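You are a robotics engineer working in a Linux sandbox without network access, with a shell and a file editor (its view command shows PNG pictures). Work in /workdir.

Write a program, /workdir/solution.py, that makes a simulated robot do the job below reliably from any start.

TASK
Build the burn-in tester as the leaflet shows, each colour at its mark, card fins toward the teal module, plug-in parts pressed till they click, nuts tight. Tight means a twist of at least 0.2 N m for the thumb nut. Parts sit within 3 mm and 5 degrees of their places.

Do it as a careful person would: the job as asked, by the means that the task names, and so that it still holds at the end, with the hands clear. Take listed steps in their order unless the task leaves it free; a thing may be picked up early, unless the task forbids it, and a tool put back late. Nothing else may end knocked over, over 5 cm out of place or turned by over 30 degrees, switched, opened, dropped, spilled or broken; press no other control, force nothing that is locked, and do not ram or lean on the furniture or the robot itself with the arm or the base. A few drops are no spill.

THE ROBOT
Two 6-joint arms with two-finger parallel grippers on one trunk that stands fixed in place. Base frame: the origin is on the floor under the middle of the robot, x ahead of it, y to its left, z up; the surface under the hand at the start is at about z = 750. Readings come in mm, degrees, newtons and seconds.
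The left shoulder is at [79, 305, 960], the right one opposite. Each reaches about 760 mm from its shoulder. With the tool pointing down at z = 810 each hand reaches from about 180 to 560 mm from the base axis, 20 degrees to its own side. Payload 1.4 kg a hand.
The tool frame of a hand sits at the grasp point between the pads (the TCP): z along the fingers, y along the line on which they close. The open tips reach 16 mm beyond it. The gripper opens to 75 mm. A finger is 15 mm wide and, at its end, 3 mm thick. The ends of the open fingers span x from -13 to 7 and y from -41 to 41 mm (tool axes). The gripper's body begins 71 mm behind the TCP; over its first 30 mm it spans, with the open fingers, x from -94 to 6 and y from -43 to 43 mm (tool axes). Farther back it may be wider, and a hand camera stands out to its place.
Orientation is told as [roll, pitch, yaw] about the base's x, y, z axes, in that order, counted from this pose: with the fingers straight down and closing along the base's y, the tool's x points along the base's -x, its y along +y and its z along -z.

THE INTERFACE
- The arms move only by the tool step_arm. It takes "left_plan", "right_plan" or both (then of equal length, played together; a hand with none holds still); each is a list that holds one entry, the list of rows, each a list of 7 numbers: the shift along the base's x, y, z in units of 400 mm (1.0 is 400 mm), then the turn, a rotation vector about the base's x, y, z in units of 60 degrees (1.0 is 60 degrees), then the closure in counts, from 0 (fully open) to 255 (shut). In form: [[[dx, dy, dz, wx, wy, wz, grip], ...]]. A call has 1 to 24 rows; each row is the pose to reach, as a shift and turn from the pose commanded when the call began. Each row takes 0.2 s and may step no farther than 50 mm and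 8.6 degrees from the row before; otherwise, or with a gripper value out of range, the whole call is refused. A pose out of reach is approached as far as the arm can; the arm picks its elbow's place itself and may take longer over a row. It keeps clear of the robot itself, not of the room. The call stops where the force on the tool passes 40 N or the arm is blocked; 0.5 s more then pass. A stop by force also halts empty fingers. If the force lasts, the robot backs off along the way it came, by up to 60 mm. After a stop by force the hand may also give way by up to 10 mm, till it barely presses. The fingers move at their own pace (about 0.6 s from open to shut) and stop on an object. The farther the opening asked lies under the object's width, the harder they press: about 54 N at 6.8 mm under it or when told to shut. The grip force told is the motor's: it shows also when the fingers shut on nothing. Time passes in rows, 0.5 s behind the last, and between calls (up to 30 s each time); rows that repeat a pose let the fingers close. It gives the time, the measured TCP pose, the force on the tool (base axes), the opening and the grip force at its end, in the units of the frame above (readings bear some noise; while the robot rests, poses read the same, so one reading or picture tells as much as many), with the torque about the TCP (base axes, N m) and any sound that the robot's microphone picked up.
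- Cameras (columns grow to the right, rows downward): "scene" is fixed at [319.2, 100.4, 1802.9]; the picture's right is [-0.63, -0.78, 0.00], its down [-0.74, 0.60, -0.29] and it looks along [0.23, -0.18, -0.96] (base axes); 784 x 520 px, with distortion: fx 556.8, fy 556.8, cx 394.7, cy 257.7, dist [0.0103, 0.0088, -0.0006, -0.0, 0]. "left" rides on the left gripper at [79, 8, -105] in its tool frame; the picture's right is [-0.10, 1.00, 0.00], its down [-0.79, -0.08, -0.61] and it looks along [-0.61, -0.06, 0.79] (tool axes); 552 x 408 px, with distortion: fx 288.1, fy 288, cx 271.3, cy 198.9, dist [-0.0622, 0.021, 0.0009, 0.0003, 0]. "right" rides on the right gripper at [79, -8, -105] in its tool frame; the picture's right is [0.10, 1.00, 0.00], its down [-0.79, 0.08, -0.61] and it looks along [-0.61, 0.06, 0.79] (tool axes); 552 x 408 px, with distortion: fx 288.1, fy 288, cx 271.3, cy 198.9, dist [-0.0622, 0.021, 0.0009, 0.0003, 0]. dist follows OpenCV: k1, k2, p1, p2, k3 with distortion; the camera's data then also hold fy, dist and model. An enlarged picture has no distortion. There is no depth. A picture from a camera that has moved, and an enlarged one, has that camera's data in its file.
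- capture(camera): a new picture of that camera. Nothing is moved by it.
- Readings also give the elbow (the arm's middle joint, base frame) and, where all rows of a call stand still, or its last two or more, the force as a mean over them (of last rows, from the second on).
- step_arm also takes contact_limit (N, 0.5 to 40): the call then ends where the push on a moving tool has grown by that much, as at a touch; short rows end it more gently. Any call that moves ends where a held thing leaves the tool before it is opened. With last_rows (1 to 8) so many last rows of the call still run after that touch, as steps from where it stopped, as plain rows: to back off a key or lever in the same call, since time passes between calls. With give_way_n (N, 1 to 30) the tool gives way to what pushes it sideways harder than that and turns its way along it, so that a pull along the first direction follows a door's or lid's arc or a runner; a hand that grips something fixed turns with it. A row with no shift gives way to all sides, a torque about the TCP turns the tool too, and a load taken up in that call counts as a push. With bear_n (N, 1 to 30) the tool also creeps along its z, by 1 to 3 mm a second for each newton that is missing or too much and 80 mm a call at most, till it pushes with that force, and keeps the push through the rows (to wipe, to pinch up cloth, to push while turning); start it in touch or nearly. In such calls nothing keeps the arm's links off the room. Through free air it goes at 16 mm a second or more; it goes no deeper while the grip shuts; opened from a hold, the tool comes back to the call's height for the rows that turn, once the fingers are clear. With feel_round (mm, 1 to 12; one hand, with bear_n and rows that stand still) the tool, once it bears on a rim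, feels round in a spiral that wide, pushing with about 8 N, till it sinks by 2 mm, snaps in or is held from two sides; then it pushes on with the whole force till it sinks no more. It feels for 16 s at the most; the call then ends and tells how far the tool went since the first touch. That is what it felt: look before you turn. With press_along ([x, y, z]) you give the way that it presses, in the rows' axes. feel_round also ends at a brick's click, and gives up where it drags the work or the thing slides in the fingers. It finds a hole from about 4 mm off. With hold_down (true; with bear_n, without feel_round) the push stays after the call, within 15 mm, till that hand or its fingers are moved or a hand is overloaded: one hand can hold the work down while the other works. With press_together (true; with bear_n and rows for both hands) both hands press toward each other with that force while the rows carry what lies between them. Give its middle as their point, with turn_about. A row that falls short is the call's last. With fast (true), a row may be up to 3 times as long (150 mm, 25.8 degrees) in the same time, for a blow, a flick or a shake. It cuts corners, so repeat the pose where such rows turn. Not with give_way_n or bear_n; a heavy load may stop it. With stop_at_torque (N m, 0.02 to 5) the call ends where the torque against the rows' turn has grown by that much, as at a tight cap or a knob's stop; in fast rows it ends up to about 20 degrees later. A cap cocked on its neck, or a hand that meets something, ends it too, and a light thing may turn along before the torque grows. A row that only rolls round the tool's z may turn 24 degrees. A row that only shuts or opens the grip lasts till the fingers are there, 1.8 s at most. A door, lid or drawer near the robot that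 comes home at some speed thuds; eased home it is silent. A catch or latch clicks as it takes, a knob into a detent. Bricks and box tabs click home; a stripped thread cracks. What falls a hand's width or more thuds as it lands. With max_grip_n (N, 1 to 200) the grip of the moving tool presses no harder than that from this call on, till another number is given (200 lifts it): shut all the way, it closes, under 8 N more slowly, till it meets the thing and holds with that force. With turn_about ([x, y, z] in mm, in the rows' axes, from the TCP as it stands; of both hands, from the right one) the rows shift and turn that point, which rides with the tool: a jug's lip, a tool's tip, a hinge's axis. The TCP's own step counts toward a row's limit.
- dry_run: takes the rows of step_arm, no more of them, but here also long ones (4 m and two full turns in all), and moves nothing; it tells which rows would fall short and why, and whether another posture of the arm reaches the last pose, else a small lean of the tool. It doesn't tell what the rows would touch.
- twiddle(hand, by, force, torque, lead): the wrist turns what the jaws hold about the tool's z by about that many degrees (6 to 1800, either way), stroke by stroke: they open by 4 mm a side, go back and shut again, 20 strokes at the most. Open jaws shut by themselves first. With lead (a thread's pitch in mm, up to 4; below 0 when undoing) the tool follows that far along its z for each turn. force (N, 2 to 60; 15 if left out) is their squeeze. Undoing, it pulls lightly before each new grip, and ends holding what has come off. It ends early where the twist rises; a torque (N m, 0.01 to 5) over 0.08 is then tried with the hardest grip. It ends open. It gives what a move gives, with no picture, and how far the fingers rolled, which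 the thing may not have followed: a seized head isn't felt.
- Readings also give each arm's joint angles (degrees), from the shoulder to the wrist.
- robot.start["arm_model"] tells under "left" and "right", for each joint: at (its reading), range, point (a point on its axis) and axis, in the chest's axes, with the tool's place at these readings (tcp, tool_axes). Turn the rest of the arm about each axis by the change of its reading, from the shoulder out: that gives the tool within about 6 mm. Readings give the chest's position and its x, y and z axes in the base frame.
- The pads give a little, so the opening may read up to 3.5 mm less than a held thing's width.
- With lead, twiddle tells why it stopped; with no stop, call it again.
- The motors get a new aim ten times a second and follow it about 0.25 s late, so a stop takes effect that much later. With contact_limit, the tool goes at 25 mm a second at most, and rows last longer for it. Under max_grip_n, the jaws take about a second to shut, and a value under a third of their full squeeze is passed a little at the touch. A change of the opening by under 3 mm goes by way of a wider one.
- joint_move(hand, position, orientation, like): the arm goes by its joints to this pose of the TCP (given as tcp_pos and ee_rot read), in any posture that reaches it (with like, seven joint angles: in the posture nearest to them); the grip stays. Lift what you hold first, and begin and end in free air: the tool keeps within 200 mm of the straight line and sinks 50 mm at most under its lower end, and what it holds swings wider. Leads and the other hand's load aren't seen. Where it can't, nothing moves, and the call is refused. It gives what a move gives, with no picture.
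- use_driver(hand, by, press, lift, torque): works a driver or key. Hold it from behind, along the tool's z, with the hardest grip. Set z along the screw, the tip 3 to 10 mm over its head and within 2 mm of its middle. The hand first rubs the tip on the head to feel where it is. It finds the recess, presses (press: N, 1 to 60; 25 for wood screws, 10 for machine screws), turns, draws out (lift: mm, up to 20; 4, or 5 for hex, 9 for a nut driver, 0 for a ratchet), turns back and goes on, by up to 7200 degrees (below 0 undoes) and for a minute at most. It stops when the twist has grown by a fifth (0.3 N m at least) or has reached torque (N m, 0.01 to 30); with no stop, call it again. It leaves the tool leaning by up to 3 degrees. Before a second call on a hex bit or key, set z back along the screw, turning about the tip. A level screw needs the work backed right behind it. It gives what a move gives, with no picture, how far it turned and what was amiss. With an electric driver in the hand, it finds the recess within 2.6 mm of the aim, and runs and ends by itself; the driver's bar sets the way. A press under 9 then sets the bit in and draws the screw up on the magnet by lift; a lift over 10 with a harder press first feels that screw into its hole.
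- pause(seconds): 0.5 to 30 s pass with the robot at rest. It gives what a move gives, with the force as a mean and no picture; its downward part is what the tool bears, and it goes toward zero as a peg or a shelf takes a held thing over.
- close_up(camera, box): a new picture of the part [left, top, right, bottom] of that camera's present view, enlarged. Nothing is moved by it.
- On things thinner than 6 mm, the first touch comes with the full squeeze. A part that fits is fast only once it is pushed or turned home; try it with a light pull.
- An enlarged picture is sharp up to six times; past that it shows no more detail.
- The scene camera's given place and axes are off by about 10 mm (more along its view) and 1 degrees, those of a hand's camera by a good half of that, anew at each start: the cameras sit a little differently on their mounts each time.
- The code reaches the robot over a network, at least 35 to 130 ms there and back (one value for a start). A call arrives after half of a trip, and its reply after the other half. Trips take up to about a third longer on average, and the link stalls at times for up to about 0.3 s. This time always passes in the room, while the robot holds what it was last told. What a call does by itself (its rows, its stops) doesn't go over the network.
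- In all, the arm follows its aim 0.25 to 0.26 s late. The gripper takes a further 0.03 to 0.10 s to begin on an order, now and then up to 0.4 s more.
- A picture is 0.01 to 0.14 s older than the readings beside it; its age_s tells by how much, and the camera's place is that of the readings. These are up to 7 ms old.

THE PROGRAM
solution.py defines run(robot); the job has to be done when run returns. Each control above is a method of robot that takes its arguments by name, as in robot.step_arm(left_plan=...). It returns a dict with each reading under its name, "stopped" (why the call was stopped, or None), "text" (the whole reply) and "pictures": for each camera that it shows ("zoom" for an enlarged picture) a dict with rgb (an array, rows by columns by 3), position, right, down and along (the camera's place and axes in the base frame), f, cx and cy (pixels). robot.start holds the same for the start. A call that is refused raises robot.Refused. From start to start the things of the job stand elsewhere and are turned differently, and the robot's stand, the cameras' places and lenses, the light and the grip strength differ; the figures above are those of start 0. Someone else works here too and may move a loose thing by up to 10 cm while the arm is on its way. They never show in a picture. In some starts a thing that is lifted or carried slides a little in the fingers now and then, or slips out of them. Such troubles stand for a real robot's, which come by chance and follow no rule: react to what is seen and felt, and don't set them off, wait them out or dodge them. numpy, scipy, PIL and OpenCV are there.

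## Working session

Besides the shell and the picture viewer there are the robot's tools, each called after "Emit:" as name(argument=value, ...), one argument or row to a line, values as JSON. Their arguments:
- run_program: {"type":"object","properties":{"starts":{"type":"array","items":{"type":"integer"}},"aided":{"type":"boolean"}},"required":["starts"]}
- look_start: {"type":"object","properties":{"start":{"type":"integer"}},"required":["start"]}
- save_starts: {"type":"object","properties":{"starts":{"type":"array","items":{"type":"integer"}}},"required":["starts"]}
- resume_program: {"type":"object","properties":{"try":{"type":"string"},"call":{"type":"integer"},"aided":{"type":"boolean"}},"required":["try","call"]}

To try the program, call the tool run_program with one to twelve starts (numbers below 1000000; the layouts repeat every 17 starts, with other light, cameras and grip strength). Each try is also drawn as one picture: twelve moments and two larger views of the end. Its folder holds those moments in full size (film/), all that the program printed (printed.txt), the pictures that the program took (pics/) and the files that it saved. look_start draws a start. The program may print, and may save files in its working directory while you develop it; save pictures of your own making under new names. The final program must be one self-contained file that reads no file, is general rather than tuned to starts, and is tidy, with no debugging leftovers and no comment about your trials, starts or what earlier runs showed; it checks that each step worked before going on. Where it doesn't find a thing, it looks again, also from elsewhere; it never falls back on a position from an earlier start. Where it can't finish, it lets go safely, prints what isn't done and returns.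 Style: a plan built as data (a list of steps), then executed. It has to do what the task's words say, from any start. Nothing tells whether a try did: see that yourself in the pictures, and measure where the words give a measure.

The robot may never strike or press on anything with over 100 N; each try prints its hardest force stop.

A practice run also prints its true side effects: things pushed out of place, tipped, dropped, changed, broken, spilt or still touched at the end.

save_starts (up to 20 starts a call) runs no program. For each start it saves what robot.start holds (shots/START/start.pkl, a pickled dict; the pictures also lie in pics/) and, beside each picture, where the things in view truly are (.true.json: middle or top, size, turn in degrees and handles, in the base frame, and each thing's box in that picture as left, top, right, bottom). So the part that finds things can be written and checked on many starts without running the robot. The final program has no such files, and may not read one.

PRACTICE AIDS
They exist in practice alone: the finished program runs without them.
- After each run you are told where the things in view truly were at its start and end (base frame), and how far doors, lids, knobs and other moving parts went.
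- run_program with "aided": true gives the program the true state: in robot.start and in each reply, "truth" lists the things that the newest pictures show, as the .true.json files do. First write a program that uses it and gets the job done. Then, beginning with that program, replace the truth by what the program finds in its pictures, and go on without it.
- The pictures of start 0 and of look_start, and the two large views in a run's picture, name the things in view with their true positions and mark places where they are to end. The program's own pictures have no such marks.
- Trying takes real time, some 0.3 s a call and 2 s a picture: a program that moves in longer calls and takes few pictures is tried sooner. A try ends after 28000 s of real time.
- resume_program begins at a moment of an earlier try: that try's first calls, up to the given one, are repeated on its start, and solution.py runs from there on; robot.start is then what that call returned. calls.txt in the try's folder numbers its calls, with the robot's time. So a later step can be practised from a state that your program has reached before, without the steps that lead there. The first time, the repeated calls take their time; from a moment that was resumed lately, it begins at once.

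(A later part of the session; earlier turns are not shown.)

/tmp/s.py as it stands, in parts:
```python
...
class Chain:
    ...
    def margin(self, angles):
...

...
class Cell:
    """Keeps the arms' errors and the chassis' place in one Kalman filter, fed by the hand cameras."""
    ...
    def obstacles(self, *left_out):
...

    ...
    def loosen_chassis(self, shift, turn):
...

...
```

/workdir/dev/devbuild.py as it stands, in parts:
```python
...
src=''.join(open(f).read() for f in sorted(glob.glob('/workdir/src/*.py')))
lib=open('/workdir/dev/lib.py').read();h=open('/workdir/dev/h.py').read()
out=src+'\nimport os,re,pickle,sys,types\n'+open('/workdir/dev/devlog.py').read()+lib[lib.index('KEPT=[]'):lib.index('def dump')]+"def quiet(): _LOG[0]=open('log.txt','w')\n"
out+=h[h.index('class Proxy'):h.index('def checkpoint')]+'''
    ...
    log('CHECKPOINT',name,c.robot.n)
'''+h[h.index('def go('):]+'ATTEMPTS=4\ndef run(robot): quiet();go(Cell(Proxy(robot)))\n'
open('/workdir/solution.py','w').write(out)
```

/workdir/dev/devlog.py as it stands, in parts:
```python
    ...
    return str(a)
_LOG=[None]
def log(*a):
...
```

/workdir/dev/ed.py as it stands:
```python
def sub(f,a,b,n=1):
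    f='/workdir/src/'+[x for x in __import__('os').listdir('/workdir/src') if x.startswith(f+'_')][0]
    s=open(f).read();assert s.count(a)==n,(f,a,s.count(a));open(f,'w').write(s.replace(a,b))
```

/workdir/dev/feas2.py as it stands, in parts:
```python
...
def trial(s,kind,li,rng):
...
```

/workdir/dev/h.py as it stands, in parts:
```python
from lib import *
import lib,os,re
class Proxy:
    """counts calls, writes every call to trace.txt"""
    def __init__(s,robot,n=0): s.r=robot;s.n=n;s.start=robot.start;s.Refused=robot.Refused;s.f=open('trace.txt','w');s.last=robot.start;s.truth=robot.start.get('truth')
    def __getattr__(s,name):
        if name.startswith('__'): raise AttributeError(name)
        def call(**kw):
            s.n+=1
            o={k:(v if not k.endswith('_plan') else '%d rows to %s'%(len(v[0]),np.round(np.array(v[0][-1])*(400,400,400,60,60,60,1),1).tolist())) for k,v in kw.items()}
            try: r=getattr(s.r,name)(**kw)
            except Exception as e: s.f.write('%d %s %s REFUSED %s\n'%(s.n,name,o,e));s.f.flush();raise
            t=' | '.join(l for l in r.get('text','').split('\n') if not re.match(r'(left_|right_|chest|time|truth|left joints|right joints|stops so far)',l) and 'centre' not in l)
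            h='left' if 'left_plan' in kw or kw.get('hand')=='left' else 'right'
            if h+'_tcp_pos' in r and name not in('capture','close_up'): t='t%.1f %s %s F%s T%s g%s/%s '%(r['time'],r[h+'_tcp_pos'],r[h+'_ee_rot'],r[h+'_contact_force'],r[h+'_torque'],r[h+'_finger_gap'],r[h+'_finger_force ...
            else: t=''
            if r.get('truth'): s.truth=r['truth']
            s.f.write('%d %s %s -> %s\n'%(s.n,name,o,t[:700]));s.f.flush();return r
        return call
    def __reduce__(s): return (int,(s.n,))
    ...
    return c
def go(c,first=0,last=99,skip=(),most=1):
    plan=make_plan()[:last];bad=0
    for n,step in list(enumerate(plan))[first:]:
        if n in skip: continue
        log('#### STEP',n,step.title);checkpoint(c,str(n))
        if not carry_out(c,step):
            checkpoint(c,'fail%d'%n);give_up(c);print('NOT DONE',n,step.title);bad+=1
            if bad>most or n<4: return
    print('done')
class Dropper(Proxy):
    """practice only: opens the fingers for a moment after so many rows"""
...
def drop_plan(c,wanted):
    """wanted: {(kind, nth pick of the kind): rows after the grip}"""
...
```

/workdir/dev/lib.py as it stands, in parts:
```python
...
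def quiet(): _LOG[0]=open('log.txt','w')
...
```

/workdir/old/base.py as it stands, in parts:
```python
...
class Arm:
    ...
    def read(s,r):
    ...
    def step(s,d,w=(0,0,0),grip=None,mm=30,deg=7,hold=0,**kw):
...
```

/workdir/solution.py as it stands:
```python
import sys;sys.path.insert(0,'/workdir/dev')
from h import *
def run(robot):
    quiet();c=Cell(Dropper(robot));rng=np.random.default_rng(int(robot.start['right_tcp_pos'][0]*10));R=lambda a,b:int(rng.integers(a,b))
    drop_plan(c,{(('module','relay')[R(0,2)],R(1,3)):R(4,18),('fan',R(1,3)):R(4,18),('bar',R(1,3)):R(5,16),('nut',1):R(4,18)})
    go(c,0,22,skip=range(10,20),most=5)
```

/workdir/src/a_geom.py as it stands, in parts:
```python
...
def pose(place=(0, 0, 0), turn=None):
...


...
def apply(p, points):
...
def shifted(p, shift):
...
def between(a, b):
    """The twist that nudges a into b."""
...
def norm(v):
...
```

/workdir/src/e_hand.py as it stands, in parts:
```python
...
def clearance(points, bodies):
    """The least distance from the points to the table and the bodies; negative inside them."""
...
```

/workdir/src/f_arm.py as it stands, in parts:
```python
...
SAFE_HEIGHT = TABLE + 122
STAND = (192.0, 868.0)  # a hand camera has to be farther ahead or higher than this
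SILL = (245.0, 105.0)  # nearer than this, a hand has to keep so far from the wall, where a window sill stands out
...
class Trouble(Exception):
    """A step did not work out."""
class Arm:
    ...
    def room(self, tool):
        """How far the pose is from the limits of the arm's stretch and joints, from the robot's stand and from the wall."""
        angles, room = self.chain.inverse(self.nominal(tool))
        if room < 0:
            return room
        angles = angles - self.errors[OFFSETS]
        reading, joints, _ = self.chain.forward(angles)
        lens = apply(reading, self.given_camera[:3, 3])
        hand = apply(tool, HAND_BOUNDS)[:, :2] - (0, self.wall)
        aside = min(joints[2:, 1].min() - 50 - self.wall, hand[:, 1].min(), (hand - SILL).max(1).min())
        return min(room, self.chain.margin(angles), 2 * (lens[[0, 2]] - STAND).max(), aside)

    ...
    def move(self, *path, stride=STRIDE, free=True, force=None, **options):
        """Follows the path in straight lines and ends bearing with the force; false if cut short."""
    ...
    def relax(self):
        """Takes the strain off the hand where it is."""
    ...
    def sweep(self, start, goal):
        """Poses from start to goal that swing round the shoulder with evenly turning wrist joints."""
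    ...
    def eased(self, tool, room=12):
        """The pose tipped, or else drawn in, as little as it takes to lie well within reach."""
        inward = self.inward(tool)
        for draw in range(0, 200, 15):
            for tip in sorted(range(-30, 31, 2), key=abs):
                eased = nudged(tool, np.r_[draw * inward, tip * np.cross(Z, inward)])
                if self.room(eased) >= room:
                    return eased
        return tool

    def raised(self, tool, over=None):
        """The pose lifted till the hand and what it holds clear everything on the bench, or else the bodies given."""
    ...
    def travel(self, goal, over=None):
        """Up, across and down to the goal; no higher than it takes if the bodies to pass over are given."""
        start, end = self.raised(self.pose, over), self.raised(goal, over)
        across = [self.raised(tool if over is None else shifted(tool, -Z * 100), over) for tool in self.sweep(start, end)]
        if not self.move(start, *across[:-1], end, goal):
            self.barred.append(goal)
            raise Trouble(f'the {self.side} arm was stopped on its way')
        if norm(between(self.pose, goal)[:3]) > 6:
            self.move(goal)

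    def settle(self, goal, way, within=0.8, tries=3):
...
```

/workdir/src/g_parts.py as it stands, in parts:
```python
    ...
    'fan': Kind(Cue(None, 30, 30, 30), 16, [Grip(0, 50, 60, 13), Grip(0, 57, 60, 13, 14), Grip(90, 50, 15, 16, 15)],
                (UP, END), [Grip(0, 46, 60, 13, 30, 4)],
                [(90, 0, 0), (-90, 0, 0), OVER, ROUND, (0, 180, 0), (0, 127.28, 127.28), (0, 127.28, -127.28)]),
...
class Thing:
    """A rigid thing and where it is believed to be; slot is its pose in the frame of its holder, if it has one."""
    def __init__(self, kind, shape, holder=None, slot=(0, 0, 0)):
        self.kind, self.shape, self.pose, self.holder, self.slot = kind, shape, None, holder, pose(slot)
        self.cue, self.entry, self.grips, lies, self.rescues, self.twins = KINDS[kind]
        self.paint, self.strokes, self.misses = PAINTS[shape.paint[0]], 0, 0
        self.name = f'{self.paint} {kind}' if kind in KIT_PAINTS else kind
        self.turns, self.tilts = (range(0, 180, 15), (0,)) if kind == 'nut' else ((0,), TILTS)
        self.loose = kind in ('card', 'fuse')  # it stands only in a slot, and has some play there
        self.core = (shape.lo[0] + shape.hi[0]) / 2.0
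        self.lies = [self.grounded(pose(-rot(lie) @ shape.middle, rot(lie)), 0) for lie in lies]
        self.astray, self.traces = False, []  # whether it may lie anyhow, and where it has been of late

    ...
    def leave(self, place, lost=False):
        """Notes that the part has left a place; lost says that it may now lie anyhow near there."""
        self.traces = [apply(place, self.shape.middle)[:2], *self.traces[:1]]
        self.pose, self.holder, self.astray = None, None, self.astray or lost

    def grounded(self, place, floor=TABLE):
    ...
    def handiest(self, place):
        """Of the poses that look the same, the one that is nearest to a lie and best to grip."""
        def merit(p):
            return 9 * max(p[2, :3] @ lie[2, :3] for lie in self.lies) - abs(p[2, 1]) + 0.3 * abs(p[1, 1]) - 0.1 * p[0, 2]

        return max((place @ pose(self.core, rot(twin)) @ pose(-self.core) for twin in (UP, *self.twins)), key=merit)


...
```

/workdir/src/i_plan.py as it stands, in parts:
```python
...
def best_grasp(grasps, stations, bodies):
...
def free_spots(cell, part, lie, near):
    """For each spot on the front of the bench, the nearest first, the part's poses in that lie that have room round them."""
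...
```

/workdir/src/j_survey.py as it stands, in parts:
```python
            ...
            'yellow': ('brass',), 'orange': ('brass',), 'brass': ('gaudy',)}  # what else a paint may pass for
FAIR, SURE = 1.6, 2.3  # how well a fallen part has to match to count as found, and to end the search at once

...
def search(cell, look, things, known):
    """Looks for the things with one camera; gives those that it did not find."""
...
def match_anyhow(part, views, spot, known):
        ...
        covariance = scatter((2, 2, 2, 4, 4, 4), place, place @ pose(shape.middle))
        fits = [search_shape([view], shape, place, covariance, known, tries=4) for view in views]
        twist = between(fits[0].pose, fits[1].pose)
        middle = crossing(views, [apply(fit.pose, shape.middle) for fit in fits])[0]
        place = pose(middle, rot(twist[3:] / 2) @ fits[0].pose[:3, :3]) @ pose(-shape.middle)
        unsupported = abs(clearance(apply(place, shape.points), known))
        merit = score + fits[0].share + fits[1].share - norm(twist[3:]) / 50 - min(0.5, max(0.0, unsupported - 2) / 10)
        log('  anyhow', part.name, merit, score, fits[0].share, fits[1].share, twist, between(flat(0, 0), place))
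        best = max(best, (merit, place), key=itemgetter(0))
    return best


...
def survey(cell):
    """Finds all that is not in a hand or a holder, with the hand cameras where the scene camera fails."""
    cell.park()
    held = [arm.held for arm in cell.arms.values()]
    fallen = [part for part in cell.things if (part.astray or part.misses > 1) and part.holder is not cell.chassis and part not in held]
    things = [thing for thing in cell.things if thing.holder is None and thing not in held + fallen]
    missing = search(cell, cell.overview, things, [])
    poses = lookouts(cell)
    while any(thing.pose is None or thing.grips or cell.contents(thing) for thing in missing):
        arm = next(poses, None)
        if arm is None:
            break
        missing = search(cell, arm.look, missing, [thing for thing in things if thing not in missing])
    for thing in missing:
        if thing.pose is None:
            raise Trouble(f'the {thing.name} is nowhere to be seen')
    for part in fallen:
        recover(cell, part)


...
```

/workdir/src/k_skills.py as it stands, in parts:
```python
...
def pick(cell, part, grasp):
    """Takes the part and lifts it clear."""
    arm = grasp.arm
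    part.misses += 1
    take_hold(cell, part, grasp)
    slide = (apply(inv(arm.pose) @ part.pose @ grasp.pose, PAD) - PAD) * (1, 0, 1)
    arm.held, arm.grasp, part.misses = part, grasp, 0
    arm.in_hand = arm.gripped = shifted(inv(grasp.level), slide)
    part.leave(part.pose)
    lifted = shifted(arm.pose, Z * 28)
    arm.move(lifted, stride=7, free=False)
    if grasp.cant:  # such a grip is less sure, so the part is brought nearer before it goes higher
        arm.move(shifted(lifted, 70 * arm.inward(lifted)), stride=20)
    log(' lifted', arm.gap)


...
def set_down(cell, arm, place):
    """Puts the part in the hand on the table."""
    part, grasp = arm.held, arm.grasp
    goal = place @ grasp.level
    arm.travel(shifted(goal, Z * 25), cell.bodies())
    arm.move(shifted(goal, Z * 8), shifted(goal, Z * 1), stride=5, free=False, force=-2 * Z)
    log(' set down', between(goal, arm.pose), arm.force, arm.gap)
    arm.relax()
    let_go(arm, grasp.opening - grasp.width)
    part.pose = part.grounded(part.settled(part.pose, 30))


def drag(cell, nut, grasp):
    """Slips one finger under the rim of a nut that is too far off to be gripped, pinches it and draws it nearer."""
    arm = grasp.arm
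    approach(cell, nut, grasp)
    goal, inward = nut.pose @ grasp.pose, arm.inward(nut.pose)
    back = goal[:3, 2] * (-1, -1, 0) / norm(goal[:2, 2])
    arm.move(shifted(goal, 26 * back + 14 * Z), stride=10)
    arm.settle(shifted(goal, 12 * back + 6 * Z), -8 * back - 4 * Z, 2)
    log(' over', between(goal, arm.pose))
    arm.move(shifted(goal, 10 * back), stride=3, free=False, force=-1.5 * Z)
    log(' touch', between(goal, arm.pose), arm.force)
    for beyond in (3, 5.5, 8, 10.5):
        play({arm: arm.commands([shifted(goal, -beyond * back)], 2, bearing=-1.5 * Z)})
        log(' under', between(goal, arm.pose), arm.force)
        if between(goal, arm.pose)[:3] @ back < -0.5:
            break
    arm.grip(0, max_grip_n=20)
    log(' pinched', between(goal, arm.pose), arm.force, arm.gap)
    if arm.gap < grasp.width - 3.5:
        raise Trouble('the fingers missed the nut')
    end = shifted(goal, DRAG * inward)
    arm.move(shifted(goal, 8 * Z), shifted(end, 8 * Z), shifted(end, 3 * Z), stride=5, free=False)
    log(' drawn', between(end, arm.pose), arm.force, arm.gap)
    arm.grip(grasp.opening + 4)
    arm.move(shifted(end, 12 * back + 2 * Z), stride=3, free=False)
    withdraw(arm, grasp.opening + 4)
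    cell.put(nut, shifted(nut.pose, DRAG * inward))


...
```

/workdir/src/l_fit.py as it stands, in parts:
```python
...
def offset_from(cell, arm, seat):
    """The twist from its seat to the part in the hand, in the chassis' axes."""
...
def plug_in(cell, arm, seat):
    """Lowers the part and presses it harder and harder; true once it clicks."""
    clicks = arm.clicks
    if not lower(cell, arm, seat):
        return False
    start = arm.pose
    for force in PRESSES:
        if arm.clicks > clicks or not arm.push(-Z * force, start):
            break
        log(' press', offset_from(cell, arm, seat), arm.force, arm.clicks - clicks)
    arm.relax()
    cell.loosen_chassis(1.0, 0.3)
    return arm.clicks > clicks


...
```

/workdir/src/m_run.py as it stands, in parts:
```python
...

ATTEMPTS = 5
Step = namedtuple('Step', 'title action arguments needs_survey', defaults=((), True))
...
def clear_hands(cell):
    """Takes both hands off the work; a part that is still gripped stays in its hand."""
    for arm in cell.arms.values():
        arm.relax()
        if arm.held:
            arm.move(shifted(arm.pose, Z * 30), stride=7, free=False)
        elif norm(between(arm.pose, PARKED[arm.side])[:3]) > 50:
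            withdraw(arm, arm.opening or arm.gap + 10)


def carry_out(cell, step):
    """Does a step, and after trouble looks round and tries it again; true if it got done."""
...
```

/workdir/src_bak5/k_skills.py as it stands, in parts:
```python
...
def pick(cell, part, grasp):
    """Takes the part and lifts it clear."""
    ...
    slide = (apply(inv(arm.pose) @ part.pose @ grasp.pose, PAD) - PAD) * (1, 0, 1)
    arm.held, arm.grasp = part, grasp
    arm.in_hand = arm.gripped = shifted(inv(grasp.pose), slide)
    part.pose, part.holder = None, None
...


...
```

View /workdir/pics/m.png

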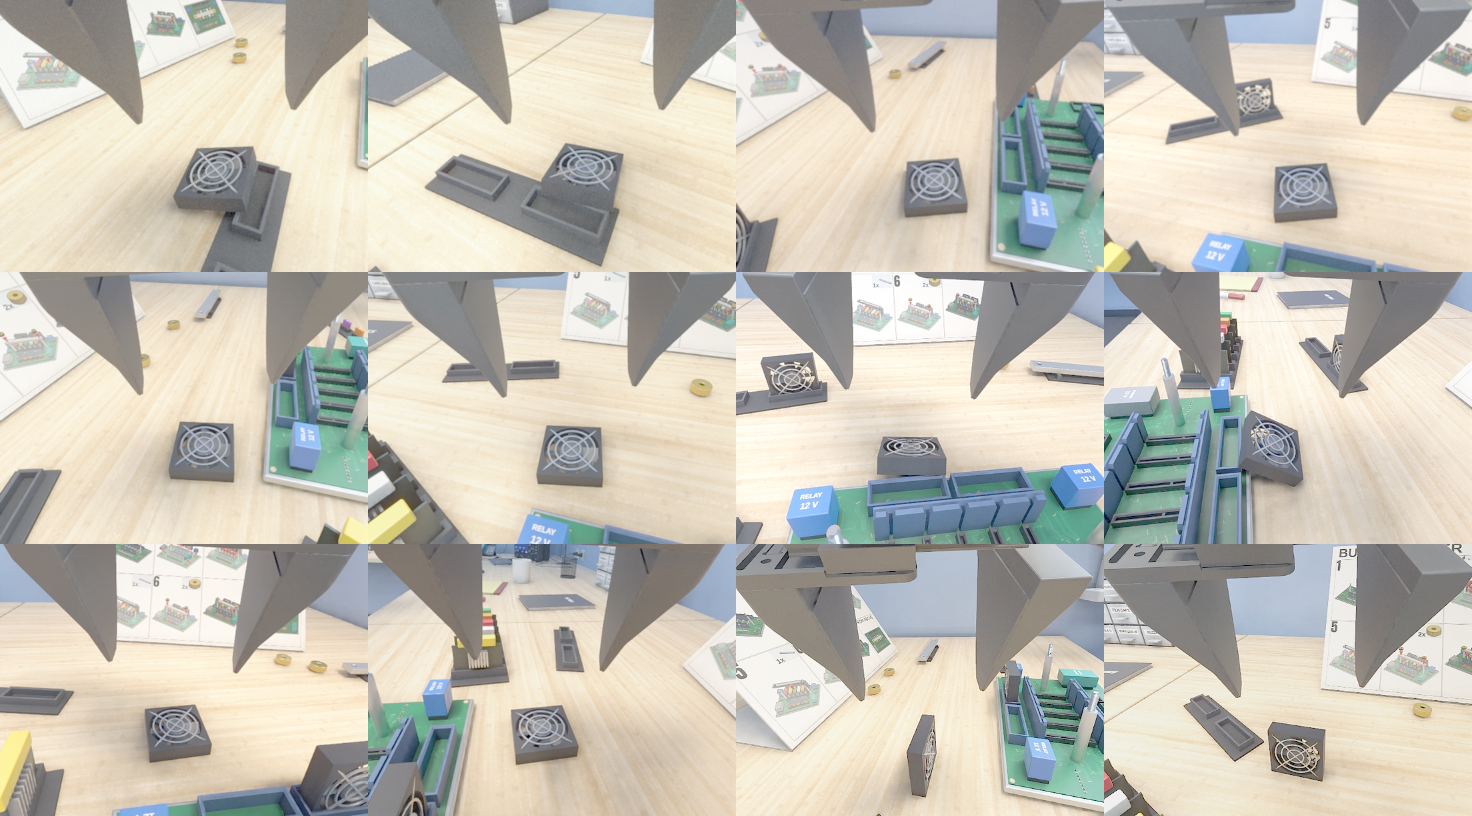

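```bash
cd /workdir; cp -r src src_bak6; cat > /tmp/e1.py <<'E'
from ed import sub
# --- arm: keep-outs, easing, tolerant travel
sub('f',"STAND = (192.0, 868.0)  # a hand camera has to be farther ahead or higher than this","STAND = (190.0, 880.0)  # a hand and its camera have to be farther ahead or higher than this")
sub('f','''        lens = apply(reading, self.given_camera[:3, 3])
        hand = apply(tool, HAND_BOUNDS)[:, :2] - (0, self.wall)
        aside = min(joints[2:, 1].min() - 50 - self.wall, hand[:, 1].min(), (hand - SILL).max(1).min())
        return min(room, self.chain.margin(angles), 2 * (lens[[0, 2]] - STAND).max(), aside)''',
'''        bulk = apply(reading, (*HAND_BOUNDS[:2], self.given_camera[:3, 3]))
        body = min(2 * (bulk[:, [0, 2]] - STAND).max(1).min(), np.linalg.norm(bulk - joints[1], axis=1).min() - 80)
        hand = apply(tool, HAND_BOUNDS)[:, :2] - (0, self.wall)
        aside = min(joints[2:, 1].min() - 50 - self.wall, hand[:, 1].min(), (hand - SILL).max(1).min())
        return min(room, self.chain.margin(angles), body, aside)''')
sub('f','"""How far the pose is from the limits of the arm\'s stretch and joints, from the robot\'s stand and from the wall."""','"""How far the pose is from the limits of the arm\'s stretch and joints, from the robot\'s body and from the wall."""')
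sub('f','''        """The pose tipped, or else drawn in, as little as it takes to lie well within reach."""
        inward = self.inward(tool)
        for draw in range(0, 200, 15):''','''        """The pose tipped, or else drawn in or out, as little as it takes to lie well within reach."""
        inward = self.inward(tool)
        for draw in sorted(range(195, -121, -15), key=abs):''')
sub('f','''        start, end = self.raised(self.pose, over), self.raised(goal, over)
        across = [self.raised(tool if over is None else shifted(tool, -Z * 100), over) for tool in self.sweep(start, end)]
        if not self.move(start, *across[:-1], end, goal):
            self.barred.append(goal)
            raise Trouble(f'the {self.side} arm was stopped on its way')
        if norm(between(self.pose, goal)[:3]) > 6:
            self.move(goal)
''','''        for last_try in (False, True):
            start, end = self.raised(self.pose, over), self.raised(goal, over)
            across = [self.raised(tool if over is None else shifted(tool, -Z * 100), over) for tool in self.sweep(start, end)]
            if self.move(start, *across[:-1], end, goal):
                break
            if self.stopped or last_try:
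                self.barred.append(goal)
                raise Trouble(f'the {self.side} arm was stopped on its way')
        if norm(between(self.pose, goal)[:3]) > 6:
            self.move(goal)
''')
# --- fan: which edge is down
sub('g',"(UP, END), [Grip(0, 46, 60, 13, 30, 4)],","(UP, END, SIDE), [Grip(0, 46, 60, 13, 30, 4), Grip(90, 44, 15, 16, 30, 4)],")
sub('g',"return 9 * max(p[2, :3] @ lie[2, :3] for lie in self.lies) - abs(p[2, 1])","return 9 * max(p[2, :3] @ lie[2, :3] for lie in self.lies) - abs(p[2, 1])")
sub('g','''        return max((place @ pose(self.core, rot(twin)) @ pose(-self.core) for twin in (UP, *self.twins)), key=merit)
''','''        return max((place @ self.spun(twin) for twin in (UP, *self.twins)), key=merit)

    def spun(self, turn):
        return pose(self.core, rot(turn)) @ pose(-self.core)
''')
sub('g',"        self.lies = [self.grounded(pose(-rot(lie) @ shape.middle, rot(lie)), 0) for lie in lies]","        self.lies = [self.grounded(pose(-rot(lie) @ shape.middle, rot(lie)), 0) for lie in lies]")
# --- survey
sub('j',"FAIR, SURE = 1.6, 2.3","FAIR, SURE = 1.9, 2.7")
sub('j','''        best = max(best, (merit, place), key=itemgetter(0))
    return best
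''','''        if clearance(apply(place, [part.core]), known) > 0:
            best = max(best, (merit, place), key=itemgetter(0))
    return best
''')
sub('j','''    held = [arm.held for arm in cell.arms.values()]
    fallen = [part for part in cell.things if (part.astray or part.misses > 1) and part.holder is not cell.chassis and part not in held]
    things = [thing for thing in cell.things if thing.holder is None and thing not in held + fallen]
    missing = search(cell, cell.overview, things, [])
''','''    free = [thing for thing in cell.things if thing.holder is not cell.chassis and all(thing is not arm.held for arm in cell.arms.values())]
    fallen = [part for part in free if part.misses > (not part.astray)]
    lying = [part for part in free if part.astray and part not in fallen]
    things = [thing for thing in free if thing.holder is None and thing not in fallen + lying]
    missing = search(cell, cell.overview, things, lying)
''')
sub('j',"missing = search(cell, arm.look, missing, [thing for thing in things if thing not in missing])","missing = search(cell, arm.look, missing, [thing for thing in things + lying if thing not in missing])")
sub('g',"self.pose, self.holder, self.astray = None, None, self.astray or lost","self.pose, self.holder, self.astray, self.misses = None, None, self.astray or lost, int(lost)")
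sub('k',"    arm.held, arm.grasp, part.misses = part, grasp, 0\n","    arm.held, arm.grasp = part, grasp\n")
# --- laying aside
sub('k','''def drag(cell, nut, grasp):''','''def lay_aside(cell, arm):
    """Puts the part in the hand on a free spot of the table."""
    part, bodies = arm.held, cell.obstacles()
    lie = next(filter(arm.grasp.suits, part.lies), np.eye(4))
    for tried, places in enumerate(free_spots(cell, part, lie, arm.chain.base * (0, 0.8) + (400, 0))):
        for place in places:
            if best_grasp([arm.grasp], [Station(shifted(place, Z * 3), level=True)], bodies)[0] < arm.grasp.cost + 5 + tried:
                return set_down(cell, arm, place)
    raise Trouble(f'there is no room to lay down the {part.name}')


def drag(cell, nut, grasp):''')
sub('m','''    """Takes both hands off the work; a part that is still gripped stays in its hand."""
    for arm in cell.arms.values():
        arm.relax()
        if arm.held:
            arm.move(shifted(arm.pose, Z * 30), stride=7, free=False)
''','''    """Takes both hands off the work and lays down what they hold, unless it can't stand by itself."""
    for arm in cell.arms.values():
        arm.relax()
        if arm.held:
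            arm.move(shifted(arm.pose, Z * 30), stride=7, free=False)
            if not arm.held.loose:
                lay_aside(cell, arm)
''')
sub('m','''            if arm.held:
                lie = next(filter(arm.grasp.suits, arm.held.lies), np.eye(4))
                places = (place for places in free_spots(cell, arm.held, lie, arm.chain.base + (320, 0)) for place in places)
                place = next((place for place in places if arm.room(place @ arm.grasp.level) > 20), None)
                if place is not None:
                    set_down(cell, arm, place)
''','''            if arm.held:
                lay_aside(cell, arm)
''')
sub('m',"ATTEMPTS = 5","ATTEMPTS = 7")
# --- a fan that is home but does not click
sub('l','''    arm.relax()
    cell.loosen_chassis(1.0, 0.3)
    return arm.clicks > clicks
''','''    arm.relax()
    cell.loosen_chassis(1.0, 0.3)
    if arm.clicks == clicks and part.kind == 'fan' and part.astray and offset_from(cell, arm, seat)[2] < 5:
        spin = part.spun(SIDE)
        arm.in_hand, arm.grasp.pose, arm.grasp.level = arm.in_hand @ spin, inv(spin) @ arm.grasp.pose, inv(spin) @ arm.grasp.level
        raise Trouble('the fan is down without a click, so it is tried on another of its edges')
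    return arm.clicks > clicks
''')
sub('l','''    clicks = arm.clicks
    if not lower''','''    part, clicks = arm.held, arm.clicks
    if not lower''')
s=open('/workdir/dev/h.py').read()
s=s.replace("""        def call(**kw):
            s.n+=1
""","""        def call(**kw):
            s.n+=1
            if _time.time()-_T0>CAP[0]: raise TimeoutError
""").replace("class Proxy:","class Proxy:",1)
s=s.replace("""        if not carry_out(c,step):
""","""        try: ok=carry_out(c,step)
        except TimeoutError: print('TIME CAP',n,step.title);return
        if not ok:
""").replace("def go(c,first=0,last=99,skip=(),most=1):","def go(c,first=0,last=99,skip=(),most=0):")
s=s.replace("import lib,os,re\n","import lib,os,re\nfrom lib import _time,_T0\n")
open('/workdir/dev/h.py','w').write(s)
s=open('/workdir/dev/devlog.py').read()
open('/workdir/dev/devlog.py','w').write(s.replace("_LOG=[None]","_LOG=[None];CAP=[4200]"))
s=open('/workdir/dev/devbuild.py').read()
open('/workdir/dev/devbuild.py','w').write(s.replace("h[h.index('def go('):]+'ATTEMPTS=4\\ndef","h[h.index('def go('):h.index('class Dropper')]+'def"))
E
dev/py /tmp/e1.py; tail -2 dev/devbuild.py; tail -n +11 /tmp/feas.txt | cut -c1-260; pgrep -af feas
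```

```text
'''+h[h.index('def go('):h.index('class Dropper')]+'def run(robot): quiet();go(Cell(Proxy(robot)))\n'
open('/workdir/solution.py','w').write(out)
10 lane 28 -> y-101 mo:r30/21$6 mo:r30/24$6 re:r28/12$0 re:r28/21$4 fa:l60/54$65 fa:[r60/66@380,-310 $0]r60/12$3 ba:[r23/0c-21@380,-370 $0]r22/0$10 nu:[r24/44@380,-310 $0]r24/0$6 nu:[r24/44@380,-310 $0]r24/0$6 8s
11 lane -13 -> y-18 mo:r30/24$6 mo:r30/30$11 re:r28/12$1 re:r28/24$19 fa:l60/40$14 fa:l60/44$21 ba:[r23/0c-21@530,-160 $0]r22/12$10 nu:[r24/45@350,-310 $0]r24/0$6 nu:[r24/48@380,170 $0]l24/0$6 12s
12 lane 35 -> y-82 mo:r30/21$6 mo:r30/24$6 re:r28/12$0 re:r28/18$4 fa:l60/40$15 fa:l60/35$17 ba:[r23/0c-21@290,-340 $0]r22/0$10 nu:[r24/38@440,-280 $0]r24/0$6 nu:[r24/46@440,-280 $0]r24/0$6 8s
13 lane 30 -> y-88 mo:r30/21$6 mo:r30/24$6 re:r28/12$0 re:r28/18$3 fa:l60/44$16 fa:l60/35$17 ba:[r23/0c-21@380,-370 $0]r22/0$10 nu:[r24/49@380,-310 $0]r24/0$6 nu:[r24/49@380,-310 $0]r24/0$6 7s
14 lane 36 -> y-70 mo:r30/21$6 mo:r30/24$6 re:r28/12$0 re:r28/12$54 fa:l60/40$15 fa:l60/44$21 ba:[r23/0c-21@350,-340 $0]r22/0$10 nu:[r24/49@380,-280 $0]r24/0$6 nu:[r24/49@350,110 $0]l24/0$6 10s
15 lane 25 -> y-85 mo:r30/21$6 mo:r30/24$11 re:r28/18$3 re:[r28/41@380,110 $0]l28/12$0 fa:l60/40$19 fa:l60/35$17 ba:[r23/0c-21@350,-340 $0]r22/0$10 nu:[r24/42@380,-310 $0]r24/0$6 nu:[r24/49@380,-310 $0]r24/0$6 14s
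16 lane 24 -> y-69 mo:r30/21$6 mo:r30/24$6 re:r28/18$3 re:r28/24$17 fa:l60/35$14 fa:l60/48$28 ba:[r23/24c21@380,-340 $0]r22/0$10 nu:[r24/41@380,-310 $0]r24/0$6 nu:[r24/49@380,110 $0]l24/0$6 17s
```

```bash
cd /workdir; cat > /tmp/f3.py <<'E'
from feas2 import *
Thing.handiest=lambda s,p:p
rng=np.random.default_rng(1)
for s in (0,5,9): trial(s,'fan',2,rng)
for s in range(17): trial(s,'bar',0,rng)
E
(dev/py /workdir/dev/feas.py 0 3 7 10 14 15 > /tmp/feas.txt 2>&1 &) ; timeout 400 dev/py /tmp/f3.py; cat /tmp/feas.txt
```

```text
0 fan lie2 at 534,13 y104: [l15/120@380,320 up010]l15/44$46 4s
5 fan lie2 at 483,102 y143: [l15/98@342,261 up010]l15/48$33 3s
9 fan lie2 at 626,180 y76: FAIL 2s
0 bar lie0 at 525,-145 y92: r22/12$24 0s
1 bar lie0 at 493,-198 y-114: [r22/12@530,-160 up001]r22/0$78 8s
2 bar lie0 at 554,-251 y4: r22/12$10 0s
3 bar lie0 at 559,-234 y8: r22/12$10 0s
4 bar lie0 at 552,-226 y80: r22/12$10 0s
5 bar lie0 at 574,-200 y85: r22/12$52 0s
6 bar lie0 at 560,-218 y-92: r22/0$10 0s
7 bar lie0 at 552,-235 y-130: [r22/34@560,-130 up001]r22/0$21 8s
8 bar lie0 at 551,-305 y112: r22/0$10 0s
9 bar lie0 at 624,-359 y77: [r22/-34@380,-340 up001]r22/0$10 6s
10 bar lie0 at 541,-196 y108: r22/12$16 0s
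11 bar lie0 at 604,-228 y-142: [r22/24@530,-160 up001]r22/0$78 9s
12 bar lie0 at 542,-142 y77: r22/12$11 0s
13 bar lie0 at 529,-235 y70: r22/0$10 0s
14 bar lie0 at 527,-233 y85: r22/0$10 0s
15 bar lie0 at 521,-223 y-101: r22/0$10 0s
16 bar lie0 at 586,-315 y76: [r22/-20@380,-340 up001]r22/0$10 3s
0 lane 18 -> y-74 mo:r30/24$8 mo:r30/24$6 re:r28/12$0 re:r28/18$3 fa:l60/40$15 fa:l60/21$9 ba:[r23/12c31@380,-340 $0]r22/0$10 nu:[r24/51@380,-310 $0]r24/0$6 nu:{r10/0c64}[r24/50@380,110 $0]l24/0$6 14s
3 lane 26 -> y-70 mo:r30/21$6 mo:r30/24$6 re:r28/12$0 re:[r28/50@380,110 $0]l28/12$0 fa:l60/40$28 fa:l60/44$51 ba:[r23/0c-21@380,-340 $0]r22/0$10 nu:[r24/45@380,-310 $0]r24/0$6 nu:{r10/0c-64}[r24/48@380,110 $0]l24/0$6 19s
7 lane 14 -> y-33 mo:r30/24$6 mo:r30/24$6 re:r28/12$0 re:r28/24$11 fa:l60/30$9 fa:l60/35$18 ba:[r23/24c-16@560,-130 $0]r22/12$36 nu:[r24/44@440,-310 $0]r24/0$6 nu:[r24/52@320,170 $0]l24/0$6 13s
```

```bash
cd /workdir; cat solution.py; cat /tmp/feas.txt | tail -3
```

```text
import sys;sys.path.insert(0,'/workdir/dev')
from h import *
def run(robot):
    quiet();c=Cell(Dropper(robot));rng=np.random.default_rng(int(robot.start['right_tcp_pos'][0]*10));R=lambda a,b:int(rng.integers(a,b))
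    drop_plan(c,{(('module','relay')[R(0,2)],R(1,3)):R(4,18),('fan',R(1,3)):R(4,18),('bar',R(1,3)):R(5,16),('nut',1):R(4,18)})
    go(c,0,22,skip=range(10,20),most=5)
0 lane 18 -> y-74 mo:r30/24$8 mo:r30/24$6 re:r28/12$0 re:r28/18$3 fa:l60/40$15 fa:l60/21$9 ba:[r23/12c31@380,-340 $0]r22/0$10 nu:[r24/51@380,-310 $0]r24/0$6 nu:{r10/0c64}[r24/50@380,110 $0]l24/0$6 14s
3 lane 26 -> y-70 mo:r30/21$6 mo:r30/24$6 re:r28/12$0 re:[r28/50@380,110 $0]l28/12$0 fa:l60/40$28 fa:l60/44$51 ba:[r23/0c-21@380,-340 $0]r22/0$10 nu:[r24/45@380,-310 $0]r24/0$6 nu:{r10/0c-64}[r24/48@380,110 $0]l24/0$6 19s
7 lane 14 -> y-33 mo:r30/24$6 mo:r30/24$6 re:r28/12$0 re:r28/24$11 fa:l60/30$9 fa:l60/35$18 ba:[r23/24c-16@560,-130 $0]r22/12$36 nu:[r24/44@440,-310 $0]r24/0$6 nu:[r24/52@320,170 $0]l24/0$6 13s
```

```bash
cd /workdir; cat > solution.py <<'E'
import sys;sys.path.insert(0,'/workdir/dev')
from h import *
def run(robot):
    quiet();c=Cell(Dropper(robot));rng=np.random.default_rng(int(robot.start['right_tcp_pos'][0]*10));R=lambda a,b:int(rng.integers(a,b))
    CAP[0]=1750
    drop_plan(c,{('bar',1):R(1,11)} if R(0,10)<8 else {('bar',2):R(3,14)})
    go(c,0,21,skip=range(8,20))
E
sleep 20; cat /tmp/feas.txt | tail -3; pgrep -af feas
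```

```text
10 lane 28 -> y-101 mo:r30/21$6 mo:r30/24$6 re:r28/12$0 re:r28/21$4 fa:l60/54$65 fa:[r60/66@380,-310 $0]r60/12$3 ba:[r23/0c-21@380,-370 $0]r22/0$10 nu:[r24/44@380,-310 $0]r24/0$6 nu:[r24/44@380,-310 $0]r24/0$6 12s
14 lane 36 -> y-70 mo:r30/21$6 mo:r30/24$6 re:r28/12$0 re:r28/12$54 fa:l60/40$15 fa:l60/44$21 ba:[r23/0c-21@350,-340 $0]r22/0$10 nu:[r24/49@380,-280 $0]r24/0$6 nu:[r24/49@350,110 $0]l24/0$6 10s
15 lane 25 -> y-85 mo:r30/21$6 mo:r30/24$11 re:r28/18$3 re:[r28/41@380,110 $0]l28/12$0 fa:l60/40$19 fa:l60/35$17 ba:[r23/0c-21@350,-340 $0]r22/0$10 nu:[r24/42@380,-310 $0]r24/0$6 nu:[r24/49@380,-310 $0]r24/0$6 14s
```

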